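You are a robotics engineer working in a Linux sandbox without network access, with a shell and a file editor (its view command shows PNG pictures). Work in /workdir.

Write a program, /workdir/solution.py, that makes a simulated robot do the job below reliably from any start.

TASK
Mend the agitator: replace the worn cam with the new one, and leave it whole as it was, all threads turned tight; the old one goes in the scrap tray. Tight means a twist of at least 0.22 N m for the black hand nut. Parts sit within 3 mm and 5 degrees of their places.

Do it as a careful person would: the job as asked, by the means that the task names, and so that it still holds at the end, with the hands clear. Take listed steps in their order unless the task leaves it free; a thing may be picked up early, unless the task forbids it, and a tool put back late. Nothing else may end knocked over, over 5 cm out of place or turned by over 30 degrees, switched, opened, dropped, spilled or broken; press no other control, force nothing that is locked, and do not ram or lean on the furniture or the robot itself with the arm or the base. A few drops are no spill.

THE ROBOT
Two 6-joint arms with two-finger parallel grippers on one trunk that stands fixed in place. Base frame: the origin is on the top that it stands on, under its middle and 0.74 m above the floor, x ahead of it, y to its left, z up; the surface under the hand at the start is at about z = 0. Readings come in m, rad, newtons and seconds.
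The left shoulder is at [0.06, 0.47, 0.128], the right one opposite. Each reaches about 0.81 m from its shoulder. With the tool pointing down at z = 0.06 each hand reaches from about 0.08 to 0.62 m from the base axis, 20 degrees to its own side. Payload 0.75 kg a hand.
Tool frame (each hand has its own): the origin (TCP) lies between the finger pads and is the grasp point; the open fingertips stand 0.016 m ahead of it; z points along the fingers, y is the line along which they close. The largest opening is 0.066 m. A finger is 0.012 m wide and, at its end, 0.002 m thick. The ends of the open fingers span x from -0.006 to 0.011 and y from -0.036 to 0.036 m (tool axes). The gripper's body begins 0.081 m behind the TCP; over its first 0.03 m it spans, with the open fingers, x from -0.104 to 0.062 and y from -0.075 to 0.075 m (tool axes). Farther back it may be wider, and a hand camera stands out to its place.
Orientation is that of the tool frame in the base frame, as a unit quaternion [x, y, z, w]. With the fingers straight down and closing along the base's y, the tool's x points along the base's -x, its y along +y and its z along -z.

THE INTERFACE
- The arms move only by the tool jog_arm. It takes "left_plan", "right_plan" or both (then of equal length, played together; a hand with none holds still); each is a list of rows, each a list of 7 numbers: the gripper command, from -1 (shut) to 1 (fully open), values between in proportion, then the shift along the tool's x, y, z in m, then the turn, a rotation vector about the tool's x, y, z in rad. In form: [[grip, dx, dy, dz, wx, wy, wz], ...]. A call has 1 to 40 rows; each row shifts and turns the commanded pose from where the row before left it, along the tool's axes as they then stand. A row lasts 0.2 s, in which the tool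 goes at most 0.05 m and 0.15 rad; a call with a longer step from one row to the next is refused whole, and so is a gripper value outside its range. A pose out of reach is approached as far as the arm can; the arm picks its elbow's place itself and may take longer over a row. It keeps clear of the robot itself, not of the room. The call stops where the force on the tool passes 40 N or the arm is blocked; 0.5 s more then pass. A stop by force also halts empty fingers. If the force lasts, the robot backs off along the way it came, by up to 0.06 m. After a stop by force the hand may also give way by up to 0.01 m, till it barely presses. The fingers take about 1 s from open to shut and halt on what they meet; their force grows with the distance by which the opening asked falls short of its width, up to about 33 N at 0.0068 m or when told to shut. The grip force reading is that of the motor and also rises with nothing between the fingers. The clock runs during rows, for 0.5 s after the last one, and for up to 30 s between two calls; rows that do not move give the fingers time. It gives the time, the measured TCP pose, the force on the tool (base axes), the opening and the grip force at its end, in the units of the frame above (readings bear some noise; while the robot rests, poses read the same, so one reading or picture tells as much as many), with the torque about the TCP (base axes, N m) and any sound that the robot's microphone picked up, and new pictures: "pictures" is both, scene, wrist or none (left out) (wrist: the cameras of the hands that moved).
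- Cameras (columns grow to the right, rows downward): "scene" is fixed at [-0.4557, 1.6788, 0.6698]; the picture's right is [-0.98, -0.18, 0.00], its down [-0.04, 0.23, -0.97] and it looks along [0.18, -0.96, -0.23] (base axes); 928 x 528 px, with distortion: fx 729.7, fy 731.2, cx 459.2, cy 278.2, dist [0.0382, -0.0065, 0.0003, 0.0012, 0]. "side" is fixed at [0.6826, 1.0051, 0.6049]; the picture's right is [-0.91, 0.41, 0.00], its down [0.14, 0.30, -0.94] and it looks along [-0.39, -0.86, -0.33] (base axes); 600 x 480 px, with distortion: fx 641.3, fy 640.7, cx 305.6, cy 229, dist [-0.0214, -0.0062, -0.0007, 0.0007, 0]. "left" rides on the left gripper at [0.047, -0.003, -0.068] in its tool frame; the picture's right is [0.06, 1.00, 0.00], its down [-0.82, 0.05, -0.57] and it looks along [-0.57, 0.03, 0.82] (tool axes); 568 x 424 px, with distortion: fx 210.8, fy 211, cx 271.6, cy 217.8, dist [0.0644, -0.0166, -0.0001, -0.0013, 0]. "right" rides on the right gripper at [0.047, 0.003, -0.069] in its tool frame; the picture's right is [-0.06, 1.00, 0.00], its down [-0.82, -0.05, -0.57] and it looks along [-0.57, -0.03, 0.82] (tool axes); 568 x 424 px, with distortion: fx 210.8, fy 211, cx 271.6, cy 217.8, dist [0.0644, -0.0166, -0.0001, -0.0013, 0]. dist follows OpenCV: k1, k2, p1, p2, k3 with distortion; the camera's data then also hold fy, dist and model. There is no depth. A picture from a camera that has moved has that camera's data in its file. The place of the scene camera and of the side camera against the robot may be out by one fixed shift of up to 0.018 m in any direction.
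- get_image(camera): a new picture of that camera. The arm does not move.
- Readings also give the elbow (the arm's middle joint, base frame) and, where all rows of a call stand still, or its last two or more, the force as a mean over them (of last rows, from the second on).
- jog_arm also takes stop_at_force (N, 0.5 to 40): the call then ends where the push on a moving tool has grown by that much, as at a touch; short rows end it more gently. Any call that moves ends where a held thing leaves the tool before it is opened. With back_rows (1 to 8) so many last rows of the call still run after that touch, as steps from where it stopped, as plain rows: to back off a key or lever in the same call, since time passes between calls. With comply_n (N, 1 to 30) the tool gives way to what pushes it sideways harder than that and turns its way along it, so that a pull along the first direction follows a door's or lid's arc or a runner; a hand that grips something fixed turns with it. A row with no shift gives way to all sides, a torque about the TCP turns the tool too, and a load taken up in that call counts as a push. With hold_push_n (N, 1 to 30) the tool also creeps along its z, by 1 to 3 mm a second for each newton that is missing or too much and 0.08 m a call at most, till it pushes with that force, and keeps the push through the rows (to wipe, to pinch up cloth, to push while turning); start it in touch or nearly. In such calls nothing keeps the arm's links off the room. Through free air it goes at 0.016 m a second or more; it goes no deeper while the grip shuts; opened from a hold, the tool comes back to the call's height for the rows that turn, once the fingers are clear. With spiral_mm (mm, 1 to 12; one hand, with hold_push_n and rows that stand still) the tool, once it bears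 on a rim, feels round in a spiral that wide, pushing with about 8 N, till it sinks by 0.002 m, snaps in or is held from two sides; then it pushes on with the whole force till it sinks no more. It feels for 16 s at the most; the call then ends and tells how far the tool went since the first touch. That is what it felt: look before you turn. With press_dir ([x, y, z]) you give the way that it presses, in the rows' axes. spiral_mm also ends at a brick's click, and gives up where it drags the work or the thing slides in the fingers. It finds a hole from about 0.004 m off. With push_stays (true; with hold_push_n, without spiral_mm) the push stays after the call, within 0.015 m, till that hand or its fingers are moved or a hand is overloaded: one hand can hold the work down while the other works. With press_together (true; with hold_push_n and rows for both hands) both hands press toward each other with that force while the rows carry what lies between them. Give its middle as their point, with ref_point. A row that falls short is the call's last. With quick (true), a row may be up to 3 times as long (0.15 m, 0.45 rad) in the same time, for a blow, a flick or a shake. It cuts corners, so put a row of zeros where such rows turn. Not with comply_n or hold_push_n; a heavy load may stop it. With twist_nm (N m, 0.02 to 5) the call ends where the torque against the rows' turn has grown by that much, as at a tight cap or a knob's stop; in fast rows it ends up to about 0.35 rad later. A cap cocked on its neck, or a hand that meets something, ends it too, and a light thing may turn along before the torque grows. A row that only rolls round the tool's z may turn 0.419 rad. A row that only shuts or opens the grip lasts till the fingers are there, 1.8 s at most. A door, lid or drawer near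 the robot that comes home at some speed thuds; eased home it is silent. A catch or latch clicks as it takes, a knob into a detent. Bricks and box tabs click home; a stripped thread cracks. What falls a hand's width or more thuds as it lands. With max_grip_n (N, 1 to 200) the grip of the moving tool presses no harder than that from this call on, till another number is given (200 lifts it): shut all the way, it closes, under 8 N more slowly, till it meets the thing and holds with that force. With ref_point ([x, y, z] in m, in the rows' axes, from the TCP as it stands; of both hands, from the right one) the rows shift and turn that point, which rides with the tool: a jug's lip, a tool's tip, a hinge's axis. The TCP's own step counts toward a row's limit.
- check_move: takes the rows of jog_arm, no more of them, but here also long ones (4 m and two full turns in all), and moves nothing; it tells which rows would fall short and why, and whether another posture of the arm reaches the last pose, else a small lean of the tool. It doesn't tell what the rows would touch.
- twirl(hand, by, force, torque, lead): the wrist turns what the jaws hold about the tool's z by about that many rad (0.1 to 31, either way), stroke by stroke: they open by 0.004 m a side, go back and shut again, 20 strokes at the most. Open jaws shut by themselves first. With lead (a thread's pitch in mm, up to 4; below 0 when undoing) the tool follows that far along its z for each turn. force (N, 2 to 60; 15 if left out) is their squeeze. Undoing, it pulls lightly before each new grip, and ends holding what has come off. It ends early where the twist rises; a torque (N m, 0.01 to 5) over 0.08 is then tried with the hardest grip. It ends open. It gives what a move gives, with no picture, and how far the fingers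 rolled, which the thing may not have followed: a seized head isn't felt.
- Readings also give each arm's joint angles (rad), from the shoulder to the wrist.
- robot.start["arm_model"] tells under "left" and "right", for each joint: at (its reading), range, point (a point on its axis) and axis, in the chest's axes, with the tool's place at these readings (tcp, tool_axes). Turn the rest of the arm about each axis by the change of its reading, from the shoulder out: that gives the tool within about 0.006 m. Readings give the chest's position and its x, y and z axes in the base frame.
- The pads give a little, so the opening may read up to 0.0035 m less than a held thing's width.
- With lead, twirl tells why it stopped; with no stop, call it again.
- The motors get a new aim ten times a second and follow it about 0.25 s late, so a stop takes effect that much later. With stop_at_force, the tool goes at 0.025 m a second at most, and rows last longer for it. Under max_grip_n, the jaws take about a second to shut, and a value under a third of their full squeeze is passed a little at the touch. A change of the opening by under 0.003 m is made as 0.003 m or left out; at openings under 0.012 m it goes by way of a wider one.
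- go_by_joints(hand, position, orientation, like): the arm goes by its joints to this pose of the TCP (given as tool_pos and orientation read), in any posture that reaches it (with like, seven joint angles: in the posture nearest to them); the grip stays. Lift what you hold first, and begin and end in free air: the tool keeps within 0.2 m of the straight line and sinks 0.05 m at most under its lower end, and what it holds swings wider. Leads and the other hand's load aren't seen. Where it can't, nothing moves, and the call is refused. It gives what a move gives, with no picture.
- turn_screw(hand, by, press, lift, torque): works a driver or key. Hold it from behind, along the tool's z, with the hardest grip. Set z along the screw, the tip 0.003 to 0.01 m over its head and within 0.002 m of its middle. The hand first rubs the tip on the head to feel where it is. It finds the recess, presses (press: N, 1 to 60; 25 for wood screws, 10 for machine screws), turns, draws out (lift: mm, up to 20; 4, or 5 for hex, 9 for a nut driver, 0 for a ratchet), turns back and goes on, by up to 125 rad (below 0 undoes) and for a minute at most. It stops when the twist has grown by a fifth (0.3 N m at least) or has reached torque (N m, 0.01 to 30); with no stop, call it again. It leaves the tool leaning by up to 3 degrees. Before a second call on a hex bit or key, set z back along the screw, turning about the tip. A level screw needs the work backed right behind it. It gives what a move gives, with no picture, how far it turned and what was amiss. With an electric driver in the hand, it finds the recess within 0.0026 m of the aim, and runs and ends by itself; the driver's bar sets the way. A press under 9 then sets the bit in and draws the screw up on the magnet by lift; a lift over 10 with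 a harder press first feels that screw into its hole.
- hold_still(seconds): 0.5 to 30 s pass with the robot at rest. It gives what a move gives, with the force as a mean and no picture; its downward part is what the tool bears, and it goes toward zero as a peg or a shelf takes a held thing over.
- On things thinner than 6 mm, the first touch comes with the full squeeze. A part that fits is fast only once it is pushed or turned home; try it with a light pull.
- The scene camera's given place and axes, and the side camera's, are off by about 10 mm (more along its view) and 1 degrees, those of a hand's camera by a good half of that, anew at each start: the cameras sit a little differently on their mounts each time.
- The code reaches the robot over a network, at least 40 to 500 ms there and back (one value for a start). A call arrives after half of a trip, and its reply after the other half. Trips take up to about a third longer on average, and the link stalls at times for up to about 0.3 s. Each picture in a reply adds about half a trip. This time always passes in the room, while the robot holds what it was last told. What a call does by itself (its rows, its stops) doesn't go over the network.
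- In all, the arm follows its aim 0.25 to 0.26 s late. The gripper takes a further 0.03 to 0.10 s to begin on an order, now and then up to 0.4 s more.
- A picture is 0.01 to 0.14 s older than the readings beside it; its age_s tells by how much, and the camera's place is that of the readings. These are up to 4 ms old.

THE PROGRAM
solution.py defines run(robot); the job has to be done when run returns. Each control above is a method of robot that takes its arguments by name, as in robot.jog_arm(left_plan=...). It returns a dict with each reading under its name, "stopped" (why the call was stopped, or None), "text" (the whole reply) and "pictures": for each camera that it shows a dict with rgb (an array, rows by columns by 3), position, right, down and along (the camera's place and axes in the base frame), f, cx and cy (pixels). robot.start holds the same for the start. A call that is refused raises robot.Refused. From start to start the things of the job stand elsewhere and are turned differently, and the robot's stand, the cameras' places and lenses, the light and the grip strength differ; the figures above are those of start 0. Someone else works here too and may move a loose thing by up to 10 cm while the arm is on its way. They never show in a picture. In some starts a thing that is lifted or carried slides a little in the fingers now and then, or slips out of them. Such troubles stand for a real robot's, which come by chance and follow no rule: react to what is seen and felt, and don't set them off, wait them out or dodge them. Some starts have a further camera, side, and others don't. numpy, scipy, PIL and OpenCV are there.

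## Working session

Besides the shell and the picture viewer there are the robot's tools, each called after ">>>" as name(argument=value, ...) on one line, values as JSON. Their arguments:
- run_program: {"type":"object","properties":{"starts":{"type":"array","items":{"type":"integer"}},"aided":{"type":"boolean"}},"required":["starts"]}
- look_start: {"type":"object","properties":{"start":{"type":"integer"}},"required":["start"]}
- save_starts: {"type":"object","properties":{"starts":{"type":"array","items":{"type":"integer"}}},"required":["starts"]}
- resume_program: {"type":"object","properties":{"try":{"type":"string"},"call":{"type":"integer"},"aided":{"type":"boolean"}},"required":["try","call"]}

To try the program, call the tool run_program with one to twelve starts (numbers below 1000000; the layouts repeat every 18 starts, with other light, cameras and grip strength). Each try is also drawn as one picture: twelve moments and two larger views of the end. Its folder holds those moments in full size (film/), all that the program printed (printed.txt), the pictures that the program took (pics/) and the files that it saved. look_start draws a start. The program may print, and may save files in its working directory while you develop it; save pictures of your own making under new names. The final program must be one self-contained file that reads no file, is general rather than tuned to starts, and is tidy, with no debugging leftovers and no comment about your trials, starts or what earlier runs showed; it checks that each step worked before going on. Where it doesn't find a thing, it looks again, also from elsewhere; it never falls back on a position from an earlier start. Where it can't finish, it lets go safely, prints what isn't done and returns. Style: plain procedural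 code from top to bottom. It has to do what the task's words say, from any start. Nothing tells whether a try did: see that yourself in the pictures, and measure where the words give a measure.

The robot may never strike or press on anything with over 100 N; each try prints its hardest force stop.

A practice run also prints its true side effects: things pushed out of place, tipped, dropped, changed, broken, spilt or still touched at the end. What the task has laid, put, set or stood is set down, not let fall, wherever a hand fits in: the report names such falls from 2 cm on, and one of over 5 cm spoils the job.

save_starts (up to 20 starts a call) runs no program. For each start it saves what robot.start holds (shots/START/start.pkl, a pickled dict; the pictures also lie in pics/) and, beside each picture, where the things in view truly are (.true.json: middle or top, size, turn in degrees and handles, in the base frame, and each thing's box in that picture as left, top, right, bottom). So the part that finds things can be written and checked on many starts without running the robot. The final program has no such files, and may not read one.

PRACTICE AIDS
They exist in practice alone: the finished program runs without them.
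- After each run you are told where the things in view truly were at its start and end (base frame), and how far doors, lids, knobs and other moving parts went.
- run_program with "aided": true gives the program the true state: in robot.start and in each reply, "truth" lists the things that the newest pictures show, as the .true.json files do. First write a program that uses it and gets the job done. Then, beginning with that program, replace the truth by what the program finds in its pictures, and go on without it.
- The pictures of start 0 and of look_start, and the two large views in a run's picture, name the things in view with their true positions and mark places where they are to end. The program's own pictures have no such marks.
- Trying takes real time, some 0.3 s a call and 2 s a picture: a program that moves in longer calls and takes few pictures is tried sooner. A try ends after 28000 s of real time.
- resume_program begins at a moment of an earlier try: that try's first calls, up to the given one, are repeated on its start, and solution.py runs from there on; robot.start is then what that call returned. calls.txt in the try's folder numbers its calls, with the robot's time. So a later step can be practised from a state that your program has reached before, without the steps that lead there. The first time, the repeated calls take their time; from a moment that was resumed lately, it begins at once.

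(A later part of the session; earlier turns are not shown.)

>>> run_program(starts=[19,69,79,188,218,222,247,253,269,270,173,267], aided=true)

```text
start 19: the program ran to its end; ended at 842 s after 685 calls; force stops 0; side effects: none; picture: runs/066_start19/film.png
truly, at the start (base frame, m): agitator base middle [0.243, 0.013, 0.096], turned -105.0 degrees; agitator auger middle [0.243, 0.013, 0.09], turned -105.0 degrees; new cam middle [0.295, 0.285, 0.016], turned -90.0 degrees; thrust ring middle [0.243, 0.013, 0.153], turned -105.0 degrees; black hand nut middle [0.243, 0.013, 0.169], turned -105.0 degrees; blue softener cap middle [0.243, 0.013, 0.201], turned -105.0 degrees; worn cam middle [0.243, 0.013, 0.136], turned -105.0 degrees; scrap tray top [0.286, -0.235, 0.005], turned -90.0 degrees; scrap tray middle [0.286, -0.235, 0.015], turned -90.0 degrees; spares tray middle [0.315, 0.24, 0.007], turned -90.0 degrees; agitator leaflet middle [0.541, -0.028, 0.133], turned -91.0 degrees
truly, at the end (base frame, m): agitator base middle [0.25, 0.023, 0.096], turned -105.0 degrees; agitator auger middle [0.25, 0.022, 0.09], turned -103.0 degrees; new cam middle [0.25, 0.022, 0.136], turned -104.0 degrees; thrust ring middle [0.25, 0.022, 0.153], turned -103.0 degrees; black hand nut middle [0.25, 0.023, 0.169], turned -127.0 degrees; blue softener cap middle [0.25, 0.023, 0.201], turned 5.0 degrees; worn cam middle [0.285, -0.231, 0.016], turned -120.0 degrees; scrap tray top [0.286, -0.235, 0.005], turned -90.0 degrees; scrap tray middle [0.286, -0.235, 0.015], turned -90.0 degrees; spares tray middle [0.315, 0.24, 0.007], turned -90.0 degrees
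The nut is tight, at a twist of 0.46 N m.
Trying again because the cap slipped out of the fingers.
The agitator is mended, and the worn cam lies in the scrap tray.

start 69: the program ran to its end; ended at 763 s after 582 calls; force stops 0; side effects: none; picture: runs/066_start69/film.png
truly, at the start (base frame, m): agitator base middle [0.23, -0.024, 0.096], turned -139.0 degrees; agitator auger middle [0.23, -0.024, 0.09], turned -139.0 degrees; new cam middle [0.295, 0.285, 0.016], turned -90.0 degrees; thrust ring middle [0.23, -0.024, 0.153], turned -139.0 degrees; black hand nut middle [0.23, -0.024, 0.169], turned -139.0 degrees; blue softener cap middle [0.23, -0.024, 0.201], turned -139.0 degrees; worn cam middle [0.23, -0.024, 0.136], turned -139.0 degrees; scrap tray top [0.292, -0.264, 0.005], turned -67.0 degrees; scrap tray middle [0.292, -0.264, 0.015], turned -67.0 degrees; spares tray middle [0.315, 0.24, 0.007], turned -90.0 degrees; agitator leaflet middle [0.527, -0.047, 0.133], turned -93.0 degrees
truly, at the end (base frame, m): agitator base middle [0.235, -0.034, 0.096], turned -139.0 degrees; agitator auger middle [0.235, -0.034, 0.09], turned -137.0 degrees; new cam middle [0.235, -0.034, 0.136], turned -130.0 degrees; thrust ring middle [0.235, -0.034, 0.153], turned -141.0 degrees; black hand nut middle [0.235, -0.034, 0.169], turned -175.0 degrees; blue softener cap middle [0.235, -0.034, 0.201], turned -146.0 degrees; worn cam middle [0.29, -0.263, 0.016], turned -167.0 degrees; scrap tray top [0.292, -0.264, 0.005], turned -67.0 degrees; scrap tray middle [0.292, -0.264, 0.015], turned -67.0 degrees; spares tray middle [0.315, 0.24, 0.007], turned -90.0 degrees
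The nut is tight, at a twist of 0.52 N m.
The agitator is mended, and the worn cam lies in the scrap tray.

start 79: the program ran to its end; ended at 1025 s after 651 calls; force stops 0; side effects: none; picture: runs/066_start79/film.png
truly, at the start (base frame, m): agitator base middle [0.173, 0.008, 0.096], turned -80.0 degrees; agitator auger middle [0.173, 0.008, 0.09], turned -80.0 degrees; new cam middle [0.195, 0.285, 0.016], turned -90.0 degrees; thrust ring middle [0.173, 0.008, 0.153], turned -80.0 degrees; black hand nut middle [0.173, 0.008, 0.169], turned -80.0 degrees; blue softener cap middle [0.173, 0.008, 0.201], turned -80.0 degrees; worn cam middle [0.173, 0.008, 0.136], turned -80.0 degrees; scrap tray top [0.199, -0.243, 0.005], turned -108.0 degrees; agitator leaflet middle [0.439, -0.041, 0.133], turned -88.0 degrees; spares tray middle [0.215, 0.24, 0.007], turned -90.0 degrees; scrap tray middle [0.199, -0.243, 0.015], turned -108.0 degrees
truly, at the end (base frame, m): agitator base middle [0.18, 0.021, 0.096], turned -78.0 degrees; agitator auger middle [0.18, 0.021, 0.09], turned -77.0 degrees; new cam middle [0.18, 0.021, 0.136], turned -168.0 degrees; thrust ring middle [0.18, 0.02, 0.153], turned -75.0 degrees; black hand nut middle [0.18, 0.021, 0.169], turned -136.0 degrees; blue softener cap middle [0.18, 0.021, 0.201], turned -53.0 degrees; worn cam middle [0.198, -0.243, 0.016], turned -97.0 degrees; scrap tray top [0.199, -0.243, 0.005], turned -108.0 degrees; scrap tray middle [0.199, -0.243, 0.015], turned -108.0 degrees; spares tray middle [0.215, 0.24, 0.007], turned -90.0 degrees; agitator leaflet middle [0.439, -0.041, 0.133], turned -88.0 degrees
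The nut is tight, at a twist of 0.58 N m.
Trying again because the cap slipped out of the fingers.
The agitator is mended, and the worn cam lies in the scrap tray.

start 188: the program ran to its end; ended at 814 s after 592 calls; force stops 0; side effects: none; picture: runs/066_start188/film.png
truly, at the start (base frame, m): agitator base middle [0.196, -0.047, 0.096], turned -101.0 degrees; agitator auger middle [0.196, -0.047, 0.09], turned -101.0 degrees; new cam middle [0.245, 0.235, 0.016], turned -90.0 degrees; thrust ring middle [0.196, -0.047, 0.153], turned -101.0 degrees; black hand nut middle [0.196, -0.047, 0.169], turned -101.0 degrees; blue softener cap middle [0.196, -0.047, 0.201], turned -101.0 degrees; worn cam middle [0.196, -0.047, 0.136], turned -101.0 degrees; scrap tray top [0.26, -0.335, 0.005], turned -83.0 degrees; scrap tray middle [0.26, -0.335, 0.015], turned -83.0 degrees; agitator leaflet middle [0.489, -0.09, 0.133], turned -92.0 degrees; spares tray middle [0.265, 0.19, 0.007], turned -90.0 degrees
truly, at the end (base frame, m): agitator base middle [0.198, -0.053, 0.096], turned -102.0 degrees; agitator auger middle [0.198, -0.054, 0.09], turned -102.0 degrees; new cam middle [0.198, -0.053, 0.136], turned -103.0 degrees; thrust ring middle [0.198, -0.053, 0.153], turned -106.0 degrees; black hand nut middle [0.198, -0.053, 0.169], turned -134.0 degrees; blue softener cap middle [0.198, -0.053, 0.201], turned -106.0 degrees; worn cam middle [0.261, -0.333, 0.016], turned -135.0 degrees; scrap tray top [0.26, -0.335, 0.005], turned -83.0 degrees; scrap tray middle [0.26, -0.335, 0.015], turned -83.0 degrees; spares tray middle [0.265, 0.19, 0.007], turned -90.0 degrees; agitator leaflet middle [0.489, -0.09, 0.133], turned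 -92.0 degrees
The nut is tight, at a twist of 0.55 N m.
The agitator is mended, and the worn cam lies in the scrap tray.

start 218: the program ran to its end; ended at 883 s after 593 calls; force stops 0; side effects: none; picture: runs/066_start218/film.png
truly, at the start (base frame, m): agitator base middle [0.228, -0.017, 0.096], turned -127.0 degrees; agitator auger middle [0.228, -0.017, 0.09], turned -127.0 degrees; new cam middle [0.295, 0.285, 0.016], turned -90.0 degrees; thrust ring middle [0.228, -0.017, 0.153], turned -127.0 degrees; black hand nut middle [0.228, -0.017, 0.169], turned -127.0 degrees; blue softener cap middle [0.228, -0.017, 0.201], turned -127.0 degrees; worn cam middle [0.228, -0.017, 0.136], turned -127.0 degrees; scrap tray top [0.307, -0.251, 0.005], turned -83.0 degrees; scrap tray middle [0.307, -0.251, 0.015], turned -83.0 degrees; spares tray middle [0.315, 0.24, 0.007], turned -90.0 degrees; agitator leaflet middle [0.528, -0.023, 0.133], turned -93.0 degrees
truly, at the end (base frame, m): agitator base middle [0.233, -0.026, 0.096], turned -129.0 degrees; agitator auger middle [0.234, -0.026, 0.09], turned -130.0 degrees; new cam middle [0.233, -0.026, 0.136], turned -131.0 degrees; thrust ring middle [0.234, -0.026, 0.153], turned -142.0 degrees; black hand nut middle [0.233, -0.026, 0.169], turned -175.0 degrees; blue softener cap middle [0.233, -0.026, 0.201], turned -122.0 degrees; worn cam middle [0.307, -0.251, 0.016], turned -154.0 degrees; scrap tray top [0.307, -0.251, 0.005], turned -83.0 degrees; scrap tray middle [0.307, -0.251, 0.015], turned -83.0 degrees; spares tray middle [0.315, 0.24, 0.007], turned -90.0 degrees
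The nut is tight, at a twist of 0.53 N m.
The agitator is mended, and the worn cam lies in the scrap tray.

start 222: the program ran to its end; ended at 727 s after 585 calls; force stops 0; side effects: none; picture: runs/066_start222/film.png
truly, at the start (base frame, m): agitator base middle [0.252, 0.007, 0.096], turned -109.0 degrees; agitator auger middle [0.252, 0.007, 0.09], turned -109.0 degrees; new cam middle [0.245, 0.285, 0.016], turned -90.0 degrees; thrust ring middle [0.252, 0.007, 0.153], turned -109.0 degrees; black hand nut middle [0.252, 0.007, 0.169], turned -109.0 degrees; blue softener cap middle [0.252, 0.007, 0.201], turned -109.0 degrees; worn cam middle [0.252, 0.007, 0.136], turned -109.0 degrees; scrap tray top [0.241, -0.277, 0.005], turned -75.0 degrees; spares tray middle [0.265, 0.24, 0.007], turned -90.0 degrees; agitator leaflet middle [0.494, -0.036, 0.133], turned -90.0 degrees; scrap tray middle [0.241, -0.277, 0.015], turned -75.0 degrees
truly, at the end (base frame, m): agitator base middle [0.257, 0.013, 0.096], turned -109.0 degrees; agitator auger middle [0.257, 0.013, 0.09], turned -109.0 degrees; new cam middle [0.257, 0.013, 0.136], turned -108.0 degrees; thrust ring middle [0.257, 0.013, 0.153], turned -105.0 degrees; black hand nut middle [0.257, 0.013, 0.169], turned -132.0 degrees; blue softener cap middle [0.257, 0.013, 0.201], turned -104.0 degrees; worn cam middle [0.241, -0.278, 0.016], turned -124.0 degrees; scrap tray top [0.241, -0.277, 0.005], turned -75.0 degrees; scrap tray middle [0.241, -0.277, 0.015], turned -75.0 degrees; spares tray middle [0.265, 0.24, 0.007], turned -90.0 degrees
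The nut is tight, at a twist of 0.53 N m.
The agitator is mended, and the worn cam lies in the scrap tray.

start 247: the program ran to its end; ended at 853 s after 610 calls; force stops 0; side effects: none; picture: runs/066_start247/film.png
truly, at the start (base frame, m): agitator base middle [0.26, 0.025, 0.096], turned -89.0 degrees; agitator auger middle [0.26, 0.025, 0.09], turned -89.0 degrees; new cam middle [0.245, 0.335, 0.016], turned -90.0 degrees; thrust ring middle [0.26, 0.025, 0.153], turned -89.0 degrees; black hand nut middle [0.26, 0.025, 0.169], turned -89.0 degrees; blue softener cap middle [0.26, 0.025, 0.201], turned -89.0 degrees; worn cam middle [0.26, 0.025, 0.136], turned -89.0 degrees; scrap tray top [0.245, -0.17, 0.005], turned -110.0 degrees; scrap tray middle [0.245, -0.17, 0.015], turned -110.0 degrees; agitator leaflet middle [0.485, 0.007, 0.133], turned -88.0 degrees; spares tray middle [0.265, 0.29, 0.007], turned -90.0 degrees
truly, at the end (base frame, m): agitator base middle [0.264, 0.033, 0.096], turned -89.0 degrees; agitator auger middle [0.264, 0.034, 0.09], turned -85.0 degrees; new cam middle [0.264, 0.034, 0.136], turned -88.0 degrees; thrust ring middle [0.264, 0.034, 0.153], turned -86.0 degrees; black hand nut middle [0.264, 0.033, 0.169], turned -125.0 degrees; blue softener cap middle [0.264, 0.033, 0.201], turned -95.0 degrees; worn cam middle [0.244, -0.179, 0.016], turned -97.0 degrees; scrap tray top [0.245, -0.17, 0.005], turned -110.0 degrees; spares tray middle [0.265, 0.29, 0.007], turned -90.0 degrees; scrap tray middle [0.245, -0.17, 0.015], turned -110.0 degrees
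The nut is tight, at a twist of 0.49 N m.
The agitator is mended, and the worn cam lies in the scrap tray.

start 253: the program ran to its end; ended at 866 s after 621 calls; force stops 0; side effects: none; picture: runs/066_start253/film.png
truly, at the start (base frame, m): agitator base middle [0.243, 0.013, 0.096], turned -105.0 degrees; agitator auger middle [0.243, 0.013, 0.09], turned -105.0 degrees; new cam middle [0.295, 0.285, 0.016], turned -90.0 degrees; thrust ring middle [0.243, 0.013, 0.153], turned -105.0 degrees; black hand nut middle [0.243, 0.013, 0.169], turned -105.0 degrees; blue softener cap middle [0.243, 0.013, 0.201], turned -105.0 degrees; worn cam middle [0.243, 0.013, 0.136], turned -105.0 degrees; scrap tray top [0.286, -0.235, 0.005], turned -90.0 degrees; spares tray middle [0.315, 0.24, 0.007], turned -90.0 degrees; scrap tray middle [0.286, -0.235, 0.015], turned -90.0 degrees; agitator leaflet middle [0.541, -0.028, 0.133], turned -91.0 degrees
truly, at the end (base frame, m): agitator base middle [0.251, 0.017, 0.096], turned -104.0 degrees; agitator auger middle [0.252, 0.017, 0.09], turned -105.0 degrees; new cam middle [0.252, 0.018, 0.136], turned -105.0 degrees; thrust ring middle [0.252, 0.018, 0.153], turned -102.0 degrees; black hand nut middle [0.251, 0.017, 0.169], turned -128.0 degrees; blue softener cap middle [0.251, 0.017, 0.201], turned -103.0 degrees; worn cam middle [0.287, -0.231, 0.016], turned -121.0 degrees; scrap tray top [0.286, -0.235, 0.005], turned -90.0 degrees; scrap tray middle [0.286, -0.235, 0.015], turned -90.0 degrees; spares tray middle [0.315, 0.24, 0.007], turned -90.0 degrees
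The nut is tight, at a twist of 0.54 N m.
The agitator is mended, and the worn cam lies in the scrap tray.

start 269: the program ran to its end; ended at 810 s after 592 calls; force stops 0; side effects: none; picture: runs/066_start269/film.png
truly, at the start (base frame, m): agitator base middle [0.251, 0.017, 0.096], turned -82.0 degrees; agitator auger middle [0.251, 0.017, 0.09], turned -82.0 degrees; new cam middle [0.295, 0.285, 0.016], turned -90.0 degrees; thrust ring middle [0.251, 0.017, 0.153], turned -82.0 degrees; black hand nut middle [0.251, 0.017, 0.169], turned -82.0 degrees; blue softener cap middle [0.251, 0.017, 0.201], turned -82.0 degrees; worn cam middle [0.251, 0.017, 0.136], turned -82.0 degrees; scrap tray top [0.277, -0.258, 0.005], turned -99.0 degrees; spares tray middle [0.315, 0.24, 0.007], turned -90.0 degrees; scrap tray middle [0.277, -0.258, 0.015], turned -99.0 degrees; agitator leaflet middle [0.542, -0.018, 0.133], turned -89.0 degrees
truly, at the end (base frame, m): agitator base middle [0.255, 0.023, 0.096], turned -82.0 degrees; agitator auger middle [0.255, 0.023, 0.09], turned -84.0 degrees; new cam middle [0.255, 0.023, 0.136], turned -82.0 degrees; thrust ring middle [0.255, 0.022, 0.153], turned -75.0 degrees; black hand nut middle [0.255, 0.023, 0.169], turned -127.0 degrees; blue softener cap middle [0.255, 0.023, 0.201], turned -81.0 degrees; worn cam middle [0.276, -0.257, 0.016], turned -103.0 degrees; scrap tray top [0.277, -0.258, 0.005], turned -99.0 degrees; scrap tray middle [0.277, -0.258, 0.015], turned -99.0 degrees; spares tray middle [0.315, 0.24, 0.007], turned -90.0 degrees
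The nut is tight, at a twist of 0.49 N m.
The agitator is mended, and the worn cam lies in the scrap tray.

start 270: the program ran to its end; ended at 796 s after 624 calls; force stops 0; side effects: none; picture: runs/066_start270/film.png
truly, at the start (base frame, m): agitator base middle [0.218, -0.028, 0.096], turned -53.0 degrees; agitator auger middle [0.218, -0.028, 0.09], turned -53.0 degrees; new cam middle [0.295, 0.285, 0.016], turned -90.0 degrees; thrust ring middle [0.218, -0.028, 0.153], turned -53.0 degrees; black hand nut middle [0.218, -0.028, 0.169], turned -53.0 degrees; blue softener cap middle [0.218, -0.028, 0.201], turned -53.0 degrees; worn cam middle [0.218, -0.028, 0.136], turned -53.0 degrees; scrap tray top [0.308, -0.278, 0.005], turned -115.0 degrees; agitator leaflet middle [0.53, -0.021, 0.133], turned -95.0 degrees; scrap tray middle [0.308, -0.278, 0.015], turned -115.0 degrees; spares tray middle [0.315, 0.24, 0.007], turned -90.0 degrees
truly, at the end (base frame, m): agitator base middle [0.222, -0.034, 0.096], turned -53.0 degrees; agitator auger middle [0.222, -0.035, 0.09], turned -52.0 degrees; new cam middle [0.222, -0.034, 0.136], turned -143.0 degrees; thrust ring middle [0.222, -0.034, 0.153], turned -63.0 degrees; black hand nut middle [0.222, -0.034, 0.169], turned -102.0 degrees; blue softener cap middle [0.222, -0.034, 0.201], turned -53.0 degrees; worn cam middle [0.311, -0.277, 0.016], turned -87.0 degrees; scrap tray top [0.308, -0.278, 0.005], turned -115.0 degrees; scrap tray middle [0.308, -0.278, 0.015], turned -115.0 degrees; spares tray middle [0.315, 0.24, 0.007], turned -90.0 degrees
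The nut is tight, at a twist of 0.51 N m.
The agitator is mended, and the worn cam lies in the scrap tray.

start 173: the program ran to its end; ended at 793 s after 571 calls; force stops 0; side effects: none; picture: runs/066_start173/film.png
truly, at the start (base frame, m): agitator base middle [0.204, -0.049, 0.096], turned -84.0 degrees; agitator auger middle [0.204, -0.049, 0.09], turned -84.0 degrees; new cam middle [0.195, 0.285, 0.016], turned -90.0 degrees; thrust ring middle [0.204, -0.049, 0.153], turned -84.0 degrees; black hand nut middle [0.204, -0.049, 0.169], turned -84.0 degrees; blue softener cap middle [0.204, -0.049, 0.201], turned -84.0 degrees; worn cam middle [0.204, -0.049, 0.136], turned -84.0 degrees; scrap tray top [0.215, -0.27, 0.005], turned -76.0 degrees; agitator leaflet middle [0.415, -0.05, 0.133], turned -90.0 degrees; scrap tray middle [0.215, -0.27, 0.015], turned -76.0 degrees; spares tray middle [0.215, 0.24, 0.007], turned -90.0 degrees
truly, at the end (base frame, m): agitator base middle [0.206, -0.059, 0.096], turned -83.0 degrees; agitator auger middle [0.206, -0.059, 0.09], turned -83.0 degrees; new cam middle [0.206, -0.059, 0.136], turned -86.0 degrees; thrust ring middle [0.206, -0.059, 0.153], turned -126.0 degrees; black hand nut middle [0.206, -0.059, 0.169], turned -133.0 degrees; blue softener cap middle [0.206, -0.059, 0.201], turned -83.0 degrees; worn cam middle [0.217, -0.27, 0.016], turned -102.0 degrees; scrap tray top [0.215, -0.27, 0.005], turned -76.0 degrees; scrap tray middle [0.215, -0.27, 0.015], turned -76.0 degrees; spares tray middle [0.215, 0.24, 0.007], turned -90.0 degrees; agitator leaflet middle [0.415, -0.05, 0.133], turned -90.0 degrees
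The nut is tight, at a twist of 0.60 N m.
The agitator is mended, and the worn cam lies in the scrap tray.

start 267: the program ran to its end; ended at 806 s after 686 calls; force stops 0; side effects: none; picture: runs/066_start267/film.png
truly, at the start (base frame, m): agitator base middle [0.23, -0.024, 0.096], turned -139.0 degrees; agitator auger middle [0.23, -0.024, 0.09], turned -139.0 degrees; new cam middle [0.295, 0.285, 0.016], turned -90.0 degrees; thrust ring middle [0.23, -0.024, 0.153], turned -139.0 degrees; black hand nut middle [0.23, -0.024, 0.169], turned -139.0 degrees; blue softener cap middle [0.23, -0.024, 0.201], turned -139.0 degrees; worn cam middle [0.23, -0.024, 0.136], turned -139.0 degrees; scrap tray top [0.292, -0.264, 0.005], turned -67.0 degrees; spares tray middle [0.315, 0.24, 0.007], turned -90.0 degrees; agitator leaflet middle [0.527, -0.047, 0.133], turned -93.0 degrees; scrap tray middle [0.292, -0.264, 0.015], turned -67.0 degrees
truly, at the end (base frame, m): agitator base middle [0.235, -0.037, 0.096], turned -139.0 degrees; agitator auger middle [0.235, -0.037, 0.09], turned -139.0 degrees; new cam middle [0.235, -0.037, 0.136], turned -139.0 degrees; thrust ring middle [0.235, -0.037, 0.153], turned -155.0 degrees; black hand nut middle [0.235, -0.037, 0.169], turned -175.0 degrees; blue softener cap middle [0.235, -0.037, 0.201], turned -141.0 degrees; worn cam middle [0.292, -0.262, 0.016], turned -166.0 degrees; scrap tray top [0.292, -0.264, 0.005], turned -67.0 degrees; scrap tray middle [0.292, -0.264, 0.015], turned -67.0 degrees; spares tray middle [0.315, 0.24, 0.007], turned -90.0 degrees
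The nut is tight, at a twist of 0.54 N m.
The agitator is mended, and the worn cam lies in the scrap tray.
```

```bash
cd /workdir && cp final_065.py solution.py; grep -H 'TROUBLE\|WARNING\|GAVE' runs/066_*/dbg.txt | cut -c1-170
```

```text
runs/066_start19/dbg.txt:[590 721s] TROUBLE mount left cap the cap slipped out of the fingers
runs/066_start79/dbg.txt:[562 866s] TROUBLE mount left cap the cap slipped out of the fingers
```

```bash
cd /workdir; for s in 69 267 173 218; do echo == $s; grep 'cam yaw\|align\|=====\|stroke\|put on' runs/066_start$s/dbg.txt | sed -n '/===== align/,$p' | cut -c1-150; done
```

```text
== 69
[305 391s] ===== align right new cam
[308 394s] align -16.000 None new cam:[233, -30, 136] y-123 t0 | base:[233, -30, 96] y-139 t0 | auger:[233, -30, 90] y-139 t0
[330 416s]    cam yaw [-138, -139, -139] 5 align/turn_cam/roll_to_yaw/roll
[345 427s] align 1.000 None new cam:[232, -30, 136] y-139 t0 | base:[233, -30, 96] y-139 t0 | auger:[233, -30, 90] y-139 t0
[360 454s] align -2.000 left new cam:[234, -32, 136] y-138 t0 | base:[234, -32, 96] y-139 t0 | auger:[235, -32, 90] y-137 t0
[361 457s] ===== mount right ring
[409 508s] put on ring 147.265 ring:[234, -33, 153] y-145 t0 | base:[234, -33, 96] y-139 t0
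[420 520s] ===== mount right nut
[425 528s]    cam yaw [-130, -137, -139] 7 fetch/pick_up/look_for_part/move
[469 573s] put on nut 165.932 nut:[234, -34, 177] y175 t0 | base:[234, -34, 96] y-139 t0
[478 588s] stroke 0 2.850 0.080 nut:[235, -34, 176] y-154 t0 | base:[235, -34, 96] y-139 t0
[483 600s] stroke 1 2.854 0.113 nut:[235, -34, 175] y-126 t0 | base:[235, -34, 96] y-139 t0
[488 612s] stroke 2 2.857 0.133 nut:[235, -34, 173] y-95 t0 | base:[235, -34, 96] y-139 t0
[493 624s] stroke 3 2.852 0.113 nut:[235, -34, 172] y-60 t0 | base:[235, -34, 96] y-139 t0
[498 636s] stroke 4 2.850 0.069 nut:[235, -34, 171] y-24 t0 | base:[235, -34, 96] y-139 t0
[504 658s] stroke 5 2.854 0.109 nut:[235, -34, 170] y12 t0 | base:[235, -34, 96] y-139 t0
[512 676s] stroke 6 0.469 -0.413 nut:[235, -34, 169] y-175 t0 | base:[235, -34, 96] y-139 t0
[523 689s] ===== mount right cap
[563 733s] put on cap 182.865 cap:[235, -34, 202] y-145 t0 | base:[235, -34, 96] y-139 t0
== 267
[293 358s] ===== align right new cam
[296 360s] align -17.000 None new cam:[234, -32, 136] y-123 t0 | base:[234, -31, 96] y-140 t0 | auger:[234, -31, 90] y-139 t0
[317 380s]    cam yaw [-126, -139, -140] 5 align/turn_cam/shut_on/set_grip
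[318 380s]    cam yaw [-142, -139, -140] 5 align/turn_cam/roll_to_yaw/roll
[332 390s] align 5.000 None new cam:[233, -32, 136] y-143 t0 | base:[233, -31, 96] y-140 t0 | auger:[234, -32, 90] y-139 t0
[353 409s]    cam yaw [-146, -139, -140] 5 align/turn_cam/shut_on/set_grip
[354 410s]    cam yaw [-141, -139, -140] 5 align/turn_cam/roll_to_yaw/roll
[369 420s] align 3.000 None new cam:[233, -31, 136] y-142 t0 | base:[233, -31, 96] y-140 t0 | auger:[234, -32, 90] y-139 t0
[391 441s]    cam yaw [-143, -139, -140] 5 align/turn_cam/shut_on/set_grip
[392 441s]    cam yaw [-141, -139, -140] 5 align/turn_cam/roll_to_yaw/roll
[407 451s] align 2.000 None new cam:[233, -32, 136] y-140 t0 | base:[233, -31, 96] y-140 t0 | auger:[234, -32, 90] y-139 t0
[423 478s] align 1.000 left new cam:[234, -34, 136] y-140 t0 | base:[234, -34, 96] y-139 t0 | auger:[235, -34, 90] y-139 t0
[424 482s] ===== mount right ring
[481 538s] put on ring 147.281 ring:[235, -36, 153] y-155 t0 | base:[235, -36, 96] y-139 t0
[492 548s] ===== mount right nut
[544 599s] put on nut 166.988 nut:[235, -36, 177] y176 t0 | base:[235, -36, 96] y-139 t0
[549 603s]    cam yaw [-139, -139, -139] 7 put_on/square_up/draw_off/roll
[567 626s] stroke 0 2.843 0.084 nut:[235, -36, 176] y-151 t0 | base:[235, -36, 96] y-139 t0
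[574 639s] stroke 1 2.847 0.085 nut:[235, -36, 175] y-118 t0 | base:[235, -36, 96] y-139 t0
[579 650s] stroke 2 2.850 0.112 nut:[235, -36, 173] y-86 t0 | base:[235, -36, 96] y-139 t0
[587 664s] stroke 3 2.854 0.100 nut:[235, -37, 172] y-55 t0 | base:[235, -37, 96] y-139 t0
[592 676s] stroke 4 2.843 0.069 nut:[235, -37, 171] y-21 t0 | base:[235, -37, 96] y-139 t0
[601 700s] stroke 5 2.854 0.109 nut:[235, -37, 170] y13 t0 | base:[235, -37, 96] y-139 t0
[608 717s] stroke 6 0.466 -0.419 nut:[235, -37, 169] y-173 t0 | base:[235, -37, 96] y-139 t0
[620 729s] ===== mount right cap
[667 778s] put on cap 182.869 cap:[235, -38, 202] y-141 t1 | base:[235, -37, 96] y-139 t0
== 173
[294 404s] ===== align right new cam
[297 407s] align 42.000 None new cam:[205, -55, 136] y-127 t0 | base:[205, -55, 96] y-83 t0 | auger:[205, -54, 90] y-83 t0
[319 432s]    cam yaw [-87, -83, -83] 5 align/turn_cam/roll_to_yaw/roll
[320 433s]    cam yaw [-85, -83, -83] 5 align/turn_cam/roll_to_yaw/roll
[335 445s] align 1.500 None new cam:[205, -54, 136] y-86 t0 | base:[205, -55, 96] y-83 t0 | auger:[205, -54, 90] y-83 t0
[350 472s] align 2.500 left new cam:[205, -57, 136] y-86 t0 | base:[205, -57, 96] y-83 t0 | auger:[205, -57, 90] y-83 t0
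[351 476s] ===== mount right ring
[398 529s] put on ring 147.826 ring:[206, -58, 153] y-126 t0 | base:[205, -58, 96] y-83 t0
[409 542s] ===== mount right nut
[454 593s] put on nut 166.472 nut:[206, -58, 177] y-142 t0 | base:[206, -58, 96] y-83 t0
[464 609s] stroke 0 2.847 0.108 nut:[206, -58, 176] y-108 t0 | base:[206, -58, 96] y-83 t0
[471 623s] stroke 1 2.852 0.099 nut:[206, -58, 175] y-75 t0 | base:[206, -58, 96] y-83 t0
[476 635s] stroke 2 2.850 0.109 nut:[206, -58, 173] y-41 t0 | base:[206, -58, 96] y-83 t0
[481 648s] stroke 3 2.850 0.052 nut:[206, -58, 172] y-7 t0 | base:[206, -58, 96] y-83 t0
[486 661s] stroke 4 2.854 0.101 nut:[206, -58, 171] y25 t0 | base:[206, -58, 96] y-83 t0
[492 683s] stroke 5 2.855 0.133 nut:[206, -58, 170] y56 t0 | base:[206, -58, 96] y-83 t0
[500 702s] stroke 6 0.431 -0.521 nut:[206, -58, 169] y-133 t0 | base:[206, -58, 96] y-83 t0
[511 714s] ===== mount right cap
[551 760s] put on cap 183.611 cap:[206, -59, 202] y-84 t1 | base:[206, -58, 96] y-83 t0
== 218
[302 443s] ===== align right new cam
[305 446s] align -8.000 None new cam:[230, -22, 136] y-121 t0 | base:[230, -22, 96] y-128 t0 | auger:[230, -22, 90] y-129 t0
[327 473s]    cam yaw [-129, -129, -128] 5 align/turn_cam/roll_to_yaw/roll
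[342 486s] align 0.000 None new cam:[230, -22, 136] y-129 t0 | base:[230, -22, 96] y-128 t0 | auger:[230, -22, 90] y-129 t0
[357 515s] align 2.000 left new cam:[231, -25, 136] y-130 t0 | base:[231, -24, 96] y-129 t0 | auger:[231, -24, 90] y-130 t0
[358 520s] ===== mount right ring
[404 578s] put on ring 148.725 ring:[232, -25, 153] y-141 t1 | base:[231, -25, 96] y-129 t0
[414 591s] ===== mount right nut
[448 635s]    cam yaw [-131, -130, -129] 7 mount/put_on/creep/nudge
[458 645s] put on nut 168.163 nut:[232, -26, 177] y176 t0 | base:[232, -26, 96] y-129 t0
[481 678s] stroke 0 2.848 0.138 nut:[232, -26, 176] y-149 t0 | base:[232, -26, 96] y-129 t0
[489 694s] stroke 1 2.852 0.106 nut:[232, -26, 175] y-116 t0 | base:[232, -26, 96] y-129 t0
[496 709s] stroke 2 2.850 0.146 nut:[232, -26, 173] y-84 t0 | base:[232, -26, 96] y-129 t0
[504 725s] stroke 3 2.845 0.082 nut:[232, -26, 172] y-53 t0 | base:[232, -26, 96] y-129 t0
[512 741s] stroke 4 2.843 0.119 nut:[232, -26, 171] y-22 t0 | base:[232, -26, 96] y-129 t0
[518 763s] stroke 5 2.852 0.113 nut:[233, -26, 170] y11 t0 | base:[233, -26, 96] y-129 t0
[524 781s] stroke 6 0.426 -0.483 nut:[233, -26, 169] y-174 t0 | base:[233, -26, 96] y-129 t0
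[535 795s] ===== mount right cap
[575 848s] put on cap 182.878 cap:[233, -26, 202] y-123 t1 | base:[233, -26, 96] y-129 t0
```

```bash
cd /workdir && cat runs/0[4-6]*/dbg.txt | grep -o "heard: [a-z ,;]*" | sort | uniq -c | sort -rn | head; cmp solution.py final_065.py && echo same; sed -n '/fitting round things/,/looking round/p' solution.py
```

```text
     59 heard: pop
     53 heard: snap
     26 heard: thud
same
# ---------------------------------------------------------------- fitting round things to a picture

def channel(pic, name):
    """An image in which the named colour is bright; 'rgb' is the picture itself."""
    if name not in pic:
        pic[name] = pic['rgb'] @ np.float32({'white': (-0.5, 0, 1), 'blue': (-1, 0, 1), 'green': (-0.5, 1, -0.5)}[name])
    return pic[name]


def hidden(eye, points, solids, margin=0.0):
    """Which points are hidden from the eye by upright cylinders on the axis."""
    d = eye - points
    a = (d[:, :2] ** 2).sum(1) + 1e-12
    b = (points[:, :2] * d[:, :2]).sum(1)
    c = (points[:, :2] ** 2).sum(1)
    rise = np.where(np.abs(d[:, 2]) < 1e-9, 1e-9, d[:, 2])
    out = np.zeros(len(points), bool)
    for r, foot, top, _ in solids:
        square = b * b - a * (c - (r + margin) ** 2)
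        root = np.sqrt(np.maximum(square, 0))
        t0, t1 = (foot - margin - points[:, 2]) / rise, (top + margin - points[:, 2]) / rise
        enter = np.maximum(np.maximum((-b - root) / a, np.minimum(t0, t1)), 0)
        leave = np.minimum(np.minimum((-b + root) / a, np.maximum(t0, t1)), 1)
        out |= (square > 0) & (leave > enter)
    return out


def circle(r, z, n=72):
    """Points, tangents and outward directions of a level circle."""
    t = (np.arange(n) + 0.5) * 2 * np.pi / n
    out = np.stack([np.cos(t), np.sin(t), 0 * t], 1)
    return r * out + z * UP, np.cross(UP, out), out


def flanks(eye, solid, n):
    """The two straight lines of a cylinder's silhouette."""
    r, foot, top, _ = solid
    half = np.arccos(min(1.0, r / max(np.hypot(eye[0], eye[1]), 1e-6)))
    z = np.outer(foot + (top - foot) * (np.arange(n if half > 0.3 else 0) + 0.5) / max(n, 1), UP)
    out = [heading(np.arctan2(eye[1], eye[0]) + sense * half) for sense in (-1, 1)]
    return joined([(r * u + z, 0 * z + UP, 0 * z + u) for u in out])


def outline(eye, solid, n=72, sides=8):
    """The silhouette of a cylinder."""
    r, foot, top, _ = solid
    X, T, out = circle(r, 0.0, n)
    facing = out @ eye > r
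    upper = ~facing if eye[2] > top else facing
    lower = ~facing if eye[2] < foot else facing
    return joined([only((X + top * UP, T, out + UP), upper), only((X + foot * UP, T, out - UP), lower),
                   flanks(eye, solid, sides)])


def face_edges(eye, solid):
    """The near rim of a cylinder's top face and its bore, unless the face is seen edge on."""
    r, _, top, bore = solid
    rim = circle(r, top, 64)
    edge = joined([only(rim, rim[2] @ eye > r), circle(bore, top, int(16 + 1600 * bore))])
    return edge if eye[2] > top + 0.2 * np.hypot(eye[0], eye[1]) else only(edge, slice(0))


def solid_outline(eye, solid):
    return outline(eye, solid, 64, int((solid[2] - solid[1]) / 0.004))


def part_edges(eye, name):
    """What shows of a part whose underside is at the origin, and in which colour it is sought."""
    r, foot, top, bore = PARTS[name]
    solid = (r, 0.0, top - foot, bore)
    if name != 'cap':
        return [('green' if name == 'new cam' else 'rgb', solid_outline(eye, solid)), ('rgb', face_edges(eye, solid))]
    hole = circle(*CAP_HOLE, 20)
    at_rim = hole[0] + (eye - hole[0]) * (top - foot - CAP_HOLE[1]) / max(eye[2] - CAP_HOLE[1], 1e-3)
    return [('blue', outline(eye, solid, 72, 8)), ('rgb', only(hole, np.hypot(*at_rim.T[:2]) < bore - 0.001))]


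def gather_edges(pic, shape, position, axes, reach, cover):
    """Model points of a shape that should be in view, with the edges found near them."""
    seen = []
    for colour, (X, T, out) in shape(axes.T @ (pic['eye'] - position)):
        world = X @ axes.T + position
        pixels, normals = edge_normals(pic, world, T @ axes.T, out @ axes.T)
        free = in_view(pic, world, cover)
        found, strength = find_edges(channel(pic, colour), pixels[free], normals[free], reach)
        seen.append((X[free], found, normals[free], (strength > 5) & inside(pic, found, 2)))
    return tuple(np.concatenate(column) for column in zip(*seen))


def in_view(pic, points, cover=None):
    """Which points lie in the picture, clear of a cover (a fit and its solid), and between or clear of the fingers."""
    pixels, (p, R) = project(pic, points), pic['tool']
    free = (np.abs((points - p) @ R[:, 1]) < pic['width'] / 2 + 0.002) | ~lookup(finger_mask(pic), pixels)
    free &= inside(pic, pixels) & ((points - pic['eye']) @ pic['axes'][:, 2] > 0.01)
    if cover is not None:
        position, axes = cover['position'], cover['axes']
        free &= ~hidden((pic['eye'] - position) @ axes, (points - position) @ axes, [cover['solid']], 0.002)
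    return free


def fit_shape(pic, shape, position, axes, spread, reaches=(5, 3, 2), cover=None):
    """Fit the place and turn of a thing. spread tells how far each of the six may be from the guess."""
    spread, x = np.array(spread), np.zeros(6)

    def placed(x):
        return position + axes @ x[:3], axes @ rot(x[3:])

    def off(x):
        p, R = placed(x)
        return ((project(pic, X @ R.T + p) - found) * normals).sum(1)

    for reach in reaches:
        X, found, normals, good = gather_edges(pic, shape, *placed(x), reach, cover)
        expected = len(X)
        X, found, normals = X[good], found[good], normals[good]
        if len(X) < 12:
            return dict(position=position, axes=axes, share=0.0, count=0)
        scale = max(0.35, reach / 8)
        for _ in range(6):
            r = off(x)
            J = np.array([(off(x + 1e-6 * e) - r) / 1e-6 for e in np.eye(6)]).T
            weight = 0.1 / (scale ** 2 + r ** 2)
            x = x - np.linalg.solve(J.T @ (weight[:, None] * J) + np.diag(spread ** -2.0),
                                    J.T @ (weight * r) + x / spread ** 2)
    close = np.abs(off(x)) < 0.8
    p, R = placed(x)
    return dict(position=p, axes=R, share=close.sum() / expected, count=int(close.sum()), edges=(X, found, normals))


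def plan_view(pic, centre, span, step, axes=np.eye(3), cover=None):
    """The picture laid out on a plane: its points, their colours, and which of them are seen."""
    s = np.arange(-round(span / step), round(span / step) + 1) * step
    points = centre + s[None, :, None] * axes[:, 0] + s[:, None, None] * axes[:, 1]
    pixels = project(pic, points).astype(np.float32)
    colours = cv2.remap(pic['rgb'], pixels, None, cv2.INTER_LINEAR, borderMode=cv2.BORDER_REPLICATE)
    return points, colours, in_view(pic, points.reshape(-1, 3), cover).reshape(points.shape[:2])


def edge_field(colours):
    """Each pixel's edge as a complex number: its size is the sureness, its angle twice that of the normal."""
    colours = cv2.GaussianBlur(np.sqrt(colours + 10), (0, 0), 1.2)
    change = cv2.Sobel(colours, -1, 1, 0) + 1j * cv2.Sobel(colours, -1, 0, 1)
    return (change ** 2).sum(2) / ((np.abs(change) ** 2).sum(2) + 0.5)


def circle_centres(pic, centre, radii, span, axes=np.eye(3), most=4):
    """The likeliest centres of concentric circles on a plane, within span of a point."""
    step = max(0.0005, np.linalg.norm(centre - pic['eye']) / 260, span / 200)
    points, colours, seen = plan_view(pic, centre, span + max(radii), step, axes)
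    field = edge_field(colours) * seen
    n = int(max(radii) / step) + 4
    y, x = np.mgrid[-n:n + 1, -n:n + 1]
    band = sum(np.exp(-0.5 * ((np.hypot(x, y) - r / step) / 1.2) ** 2) / np.sqrt(r) for r in radii)
    wave = band / band.sum() * np.exp(2j * np.arctan2(y, x))
    score = sum(cv2.filter2D(part(field).copy(), -1, part(wave).copy(), borderType=cv2.BORDER_CONSTANT)
                for part in (np.real, np.imag))
    score[np.linalg.norm(points - centre, axis=2) > span] = 0
    peaks = (score == cv2.dilate(score, np.ones((9, 9)))) & (score > max(0.06, 0.4 * score.max()))
    return points[peaks][np.argsort(-score[peaks])[:most]]


def colour_fits(name, rgb):
    """Whether colours could be those of the part's top face."""
    red, green, blue = np.moveaxis(np.asarray(rgb, float) + 4, -1, 0)
    return {'new cam': (green > 1.12 * red) & (green > 1.05 * blue),
            'cap': (blue > 1.25 * red) & (blue > 0.98 * green),
            'worn cam': (red > 1.22 * blue) & (red > green) & (red < 190),
            'ring': (red < 1.18 * blue) & (blue < 1.4 * red) & (green < 1.12 * blue) & (green > 65),
            'nut': (green < 115) & (red < 1.35 * blue) & (blue < 1.5 * red)}[name]


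def fit_part(pic, name, position, axes, spread):
    """Fit a part, placed by the middle of its underside; gives None unless outline and colour agree."""
    r, foot, top, bore = PARTS[name]
    height = top - foot
    fit = fit_shape(pic, lambda eye: part_edges(eye, name), position, axes, spread)
    eye = (pic['eye'] - fit['position']) @ fit['axes']
    if eye[2] - height > 0.6 * np.hypot(eye[0], eye[1]):
        face, least = circle((r + bore) / 2 if name != 'cap' else 0.8 * r, height, 24)[0], 0.65
    else:
        face = np.vstack([circle(r, z * height, 24)[0] for z in (0.15, 0.5, 0.85)])
        face, least = face[face[:, :2] @ unit(eye[:2]) > 0.5 * r], 0.25 if name == 'new cam' else 0.5
    face = face @ fit['axes'].T + fit['position']
    face = face[in_view(pic, face)]
    if fit['count'] < 30 or fit['share'] < 0.45 or len(face) < 8:
        return None
    colours = sample(pic['rgb'], project(pic, face))
    return dict(fit, solid=(r, 0.0, height, bore)) if colour_fits(name, colours).mean() > least else None


def merit(fit):
    return fit['share'] * fit['count']


def best_of(fits):
    return max(filter(None, fits), key=merit, default=None)


def find_part(pic, name, near, span, axes=np.eye(3), rises=(0.0,), lean=0.02, possible=bool):
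    """A part that stands along the axes' z, with its underside within span of near."""
    r, foot, top, bore = PARTS[name]
    lift = (top - foot) * axes[:, 2]
    guesses = [centre - lift for rise in rises
               for centre in circle_centres(pic, near + lift + rise * axes[:, 2], (r, bore), span, axes)]
    fits = [fit_part(pic, name, guess, axes, (0.01, 0.01, 0.006, lean, lean, 1e-5)) for guess in [near] + guesses]
    return best_of(fit for fit in fits if fit and possible(fit))


def lying_guesses(pic, name, near, span):
    """Likely poses of a part on its side, by how well the picture's edges run along its outline."""
    r, foot, top, _ = PARTS[name]
    points, colours, seen = plan_view(pic, at_height(near, r), span, 0.002)
    points = points[seen & (cv2.dilate(colour_fits(name, colours).astype(np.uint8), np.ones((7, 7))) > 0)]
    field, half = edge_field(pic['rgb']), np.linspace(-0.5, 0.5, 7)
    around = np.pi * np.r_[half, [0.5] * 3, -half, [-0.5] * 3, -1 - half][:, None, None]
    lengthwise = (top - foot) / 2 * np.r_[[1] * 7, 0.5, 0, -0.5, [-1] * 7, -0.5, 0, 0.5, [1] * 7][:, None, None]
    rated = []
    for angle in np.radians(np.arange(0, 360, 10)):
        axis = heading(angle)
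        middles = points[(pic['eye'] - points) @ axis > 0]
        across = unit(np.cross(axis, pic['eye'] - middles))
        line = project(pic, middles + lengthwise * axis
                       + r * (np.sin(around) * across + np.cos(around) * np.cross(across, axis)))
        piece = np.diff(line, axis=0) @ [1, 1j]
        match = -(lookup(field, (line[1:] + line[:-1]) / 2) * piece.conj() ** 2).real / (np.abs(piece) + 1e-6)
        rated.append(np.c_[match.sum(0) / np.abs(piece).sum(0), middles, 0.03 * axis + 0 * middles])
    rated = np.vstack(rated)
    for _ in range(6):
        if len(rated):
            best = rated[np.argmax(rated[:, 0])]
            rated = rated[np.linalg.norm(rated[:, 1:] - best[1:], axis=1) > 0.012]
            axis = unit(best[4:])
            yield best[1:4] - (top - foot) / 2 * axis, np.array([UP, np.cross(axis, UP), axis]).T


def dog_angle(pic, fit, radius=0.0232):
    """The direction of one of the new cam's four white dogs."""
    X, _, out = circle(radius, DOG_TOP)
    blue = sample(pic['rgb'][..., 2], project(pic, X + fit['position']))
    return np.angle((blue * (out[:, 0] + 1j * out[:, 1]) ** 4).sum()) / 4


def hole_contrast(pic, fit, z):
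    """How much a small spot stands out from its surroundings at a height on a fitted axis."""
    colours = np.log(plan_view(pic, axis_at(fit, z), 0.01, 0.0025, fit['axes'])[1] + 10)
    return np.linalg.norm(colours - cv2.medianBlur(colours, 5), axis=2)[3:6, 3:6].max()


def upside_down(pic, name, fit):
    """The cap then shows its hole on top, the new cam's dogs slant the other way; the rest are alike both ways up."""
    if name == 'cap':
        return hole_contrast(pic, fit, fit['solid'][2]) > max(0.5, hole_contrast(pic, fit, CAP_HOLE[1]))
    return name == 'new cam' and wrap(dog_angle(pic, fit, 0.025) - dog_angle(pic, fit, 0.0222), np.pi / 2) < 0


def stands_out(pic, name, fit):
    """Whether the part's colour ends at the fitted outline, as it does not on wood grain or on a larger thing."""
    r, _, top, _ = fit['solid']
    rims = np.vstack([circle(r, z, 24)[0] for z in (0.0, top)]) @ fit['axes'].T + fit['position']
    outside = np.ones(pic['rgb'].shape[:2], np.uint8)
    cv2.fillConvexPoly(outside, cv2.convexHull(project(pic, rims).round().astype(np.int32)), 0)
    away = cv2.distanceTransform(outside, cv2.DIST_L2, 3)
    around = cv2.blur(pic['rgb'], (3, 3))[(away > 2) & (away < 5) & ~finger_mask(pic)]
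    alike = colour_fits(name, around) & (around.mean(1) < 1.1 * np.median(pic['rgb'][away == 0].mean(1)))
    return alike.sum() < (0.35 if name == 'worn cam' else 0.15) * len(alike)


def find_fallen(pic, name, near, span):
    """A part that stands either way up, leans or lies on its side."""
    def possible(fit):
        return fit and (merit(fit) > 65 or stands_out(pic, name, fit))

    lying = [fit_part(pic, name, position, axes, (0.004, 0.01, 0.01, 0.2, 0.1, 1e-5))
             for position, axes in lying_guesses(pic, name, near, span)]
    standing = find_part(pic, name, near, span, possible=possible)
    if standing is None or standing['share'] < 0.7:
        standing = best_of([standing, find_part(pic, name, near, span, lean=0.15, possible=possible)])
    fit = best_of([*filter(possible, lying), standing])
    if fit and fit['axes'][2, 2] > 0.7 and upside_down(pic, name, fit):
        fit.update(position=axis_at(fit, fit['solid'][2]), axes=fit['axes'] * [1, -1, -1])
    return fit


def stack_solids(parts):
    return [AUGER, POST, POST_TOP, THREAD, PIN] + [PARTS[name] for name in parts]


def disc_edges(eye, solids):
    rim = outline(eye, DISC, 120, 0)
    hub = [(0.031, 0.05, 0.127, 0), (0.04, 0.006, 0.05, 0), (0.086, 0.008, 0.03 if eye[2] < 0.2 else 0.009, 0)]
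    return only(rim, ~hidden(eye, rim[0], hub) & ~hidden(eye, rim[0], solids, 0.002))


def stack_edges(eye, parts):
    """What shows of the agitator with these parts on it."""
    solids = stack_solids(parts)
    pieces = [edges(eye, PARTS[name]) for name in parts[-2:] for edges in (solid_outline, face_edges)]
    pieces += [flanks(eye, THREAD, 5), flanks(eye, PIN, 5)]
    if len(parts) < 2:
        pieces += [circle(AUGER[0], AUGER[2]), circle(POST[0], POST[2], 36), flanks(eye, POST, 8)]
    if len(parts) == 2:
        pieces.append(circle(POST_TOP[0], POST_TOP[2], 36))
    edge = joined(pieces)
    return [('white', disc_edges(eye, solids)), ('rgb', only(edge, ~hidden(eye, edge[0], solids, -0.0004)))]


def fit_foot(pic, stack, cover=None):
    """The agitator's axis moved to where its foot is now."""
    fit = fit_shape(pic, lambda eye: [('white', disc_edges(eye, [AUGER]))], stack['position'], stack['axes'],
                    (0.01, 0.01, 1e-5 if cover else 0.001, 1e-5, 1e-5, 1e-5), (8, 4, 2), cover)
    return fit if fit['share'] > 0.5 and fit['count'] >= 15 else None


def fit_stack(pic, parts, near, cover=None):
    """The agitator's axis with these parts on it. The foot, which stands out best, is fitted first."""
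    foot = fit_foot(pic, upright(at_height(near, 0.0)), cover)
    fit = foot and fit_shape(pic, lambda eye: stack_edges(eye, parts), foot['position'], np.eye(3),
                             (0.003, 0.003, 0.002, 0.005, 0.005, 1e-5), (4, 3, 2), cover)
    return fit if fit and fit['share'] > 0.5 else None


def find_stack(pic, parts, near, span):
    centres = circle_centres(pic, at_height(near, DISC[2]), DISC[:1], span, most=8)
    fit = best_of(fit_stack(pic, parts, centre) for centre in [near, *centres])
    return fit if fit and fit['count'] > 60 else None


def vane_angle(pic, stack):
    """The direction of one of the foot's four vanes, whose upper edges show as bright ridges."""
    score, foot = 0, stack['position']
    for r, z in np.linspace((0.044, 0.043), (0.08, 0.029), 10):
        X, across, _ = circle(r, z, 360)
        left, ridge, right = (np.log(sample(pic['rgb'], project(pic, foot + X + s * across)).mean(1) + 10)
                              for s in (-0.004, 0.0, 0.004))
        free = ~hidden(pic['eye'] - foot, X, [(0.031, 0.05, 0.15, 0)]) & in_view(pic, foot + X)
        score = score + free * np.clip(ridge - (left + right) / 4 - np.maximum(left, right) / 2, -0.1, 0.2)
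    score = sum(np.roll(score.reshape(4, 90).sum(0), k) for k in range(-2, 3))
    return np.radians(np.argmax(score) + 0.5)


def seated_dog_angle(pic, fit, z=0.01):
    """The direction of one of the new cam's dogs on the agitator, from where they hide its green side."""
    eye = pic['eye'] - fit['position']
    X, _, out = circle(PARTS['new cam'][0], z, 360)
    X = X[out @ unit(at_height(eye, 0.0)) > 0.6]
    red, green, _ = sample(pic['rgb'], project(pic, X + fit['position'])).T
    sight = (X + np.linspace(0.0005, DOG_TOP - z, 4)[:, None, None] * (eye - X) / (eye[2] - z)) @ [1, 1j, 0]
    angles = np.radians(np.arange(0, 90, 0.5))
    behind = [(np.abs(sight) < np.interp(wrap(np.angle(sight) - angle, np.pi / 2), *DOG_SHAPE)).any(0)
              for angle in angles]
    return angles[np.argmax(np.corrcoef((red + 10) / (green + 10), behind)[0, 1:])]


def axis_at(fit, z):
    """The point of a fitted axis that lies z above its foot."""
    return fit['position'] + z * fit['axes'][:, 2]


def middle_of(fit):
    return axis_at(fit, fit['solid'][2] / 2)


def upright(position):
    return dict(position=position, axes=np.eye(3))


def whole_agitator(eye):
    cap = PARTS['cap']
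    return [('white', disc_edges(eye, stack_solids(PARTS))), ('blue', outline(eye, cap))]


def blobs(mask, least):
    count, labels, stats, centres = cv2.connectedComponentsWithStats(mask.astype(np.uint8))
    order = sorted(range(1, count), key=lambda i: -stats[i, 4])
    return [(centres[i], stats[i, 4], labels == i) for i in order[:8] if stats[i, 4] >= least]


def on_bench(point):
    return 0.03 < point[0] < 0.5 and abs(point[1]) < 0.45


def find_agitator(pic, near=None):
    """The whole agitator, found by its blue cap and proved by the outlines of cap and foot."""
    blue = colour_fits('cap', cv2.blur(pic['rgb'], (3, 3))) & ~finger_mask(pic)
    guesses = [at_height(on_plane(pic, centre, 0.205), 0.0) for centre, _, _ in blobs(blue, 150)]
    fits = [fit_shape(pic, whole_agitator, guess, np.eye(3), (0.05, 0.05, 0.02, 0.06, 0.06, 1e-5), (25, 16, 8, 4, 2))
            for guess in filter(on_bench, guesses + ([] if near is None else [near]))]
    return best_of(fit for fit in fits if fit['share'] > 0.55 and fit['count'] > 70)


def calibrate_arm(hand, views):
    """Find the joints' errors that make the agitator stand upright, on the table, at one place."""
    spread = np.array([1e-4, 0.015, 0.02, 0.035, 0.035, 0.03, 0.02, 0.03, 0.004, 0.012])
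    usual = np.array([0, 0, 0.005, 0, 0, 0, 0, 0.01, 0, 0])

    def misfit(x):
        out = []
        for pic, fit in views:
            X, found, normals = fit['edges']
            out.append(((project(aim_picture(pic, x[:-2]), X + [*x[-2:], 0]) - found) * normals).sum(1))
        return np.r_[np.concatenate(out), 2 * (x[:-2] - usual) / spread]

    guess = np.r_[usual, views[-1][1]['position'][:2]]
    result = least_squares(misfit, guess, loss='soft_l1', x_scale=0.01)
    S['error'][hand] = result.x[:-2]
    ends = np.cumsum([len(fit['edges'][0]) for _, fit in views])
    worst = max(np.median(np.abs(r)) for r in np.split(result.fun, ends)[:-1])
    return at_height(result.x[-2:], 0.0), worst


# ---------------------------------------------------------------- looking round
```

```bash
cd /workdir; cmp solution.py final_065.py && echo same
```

```text
same
```

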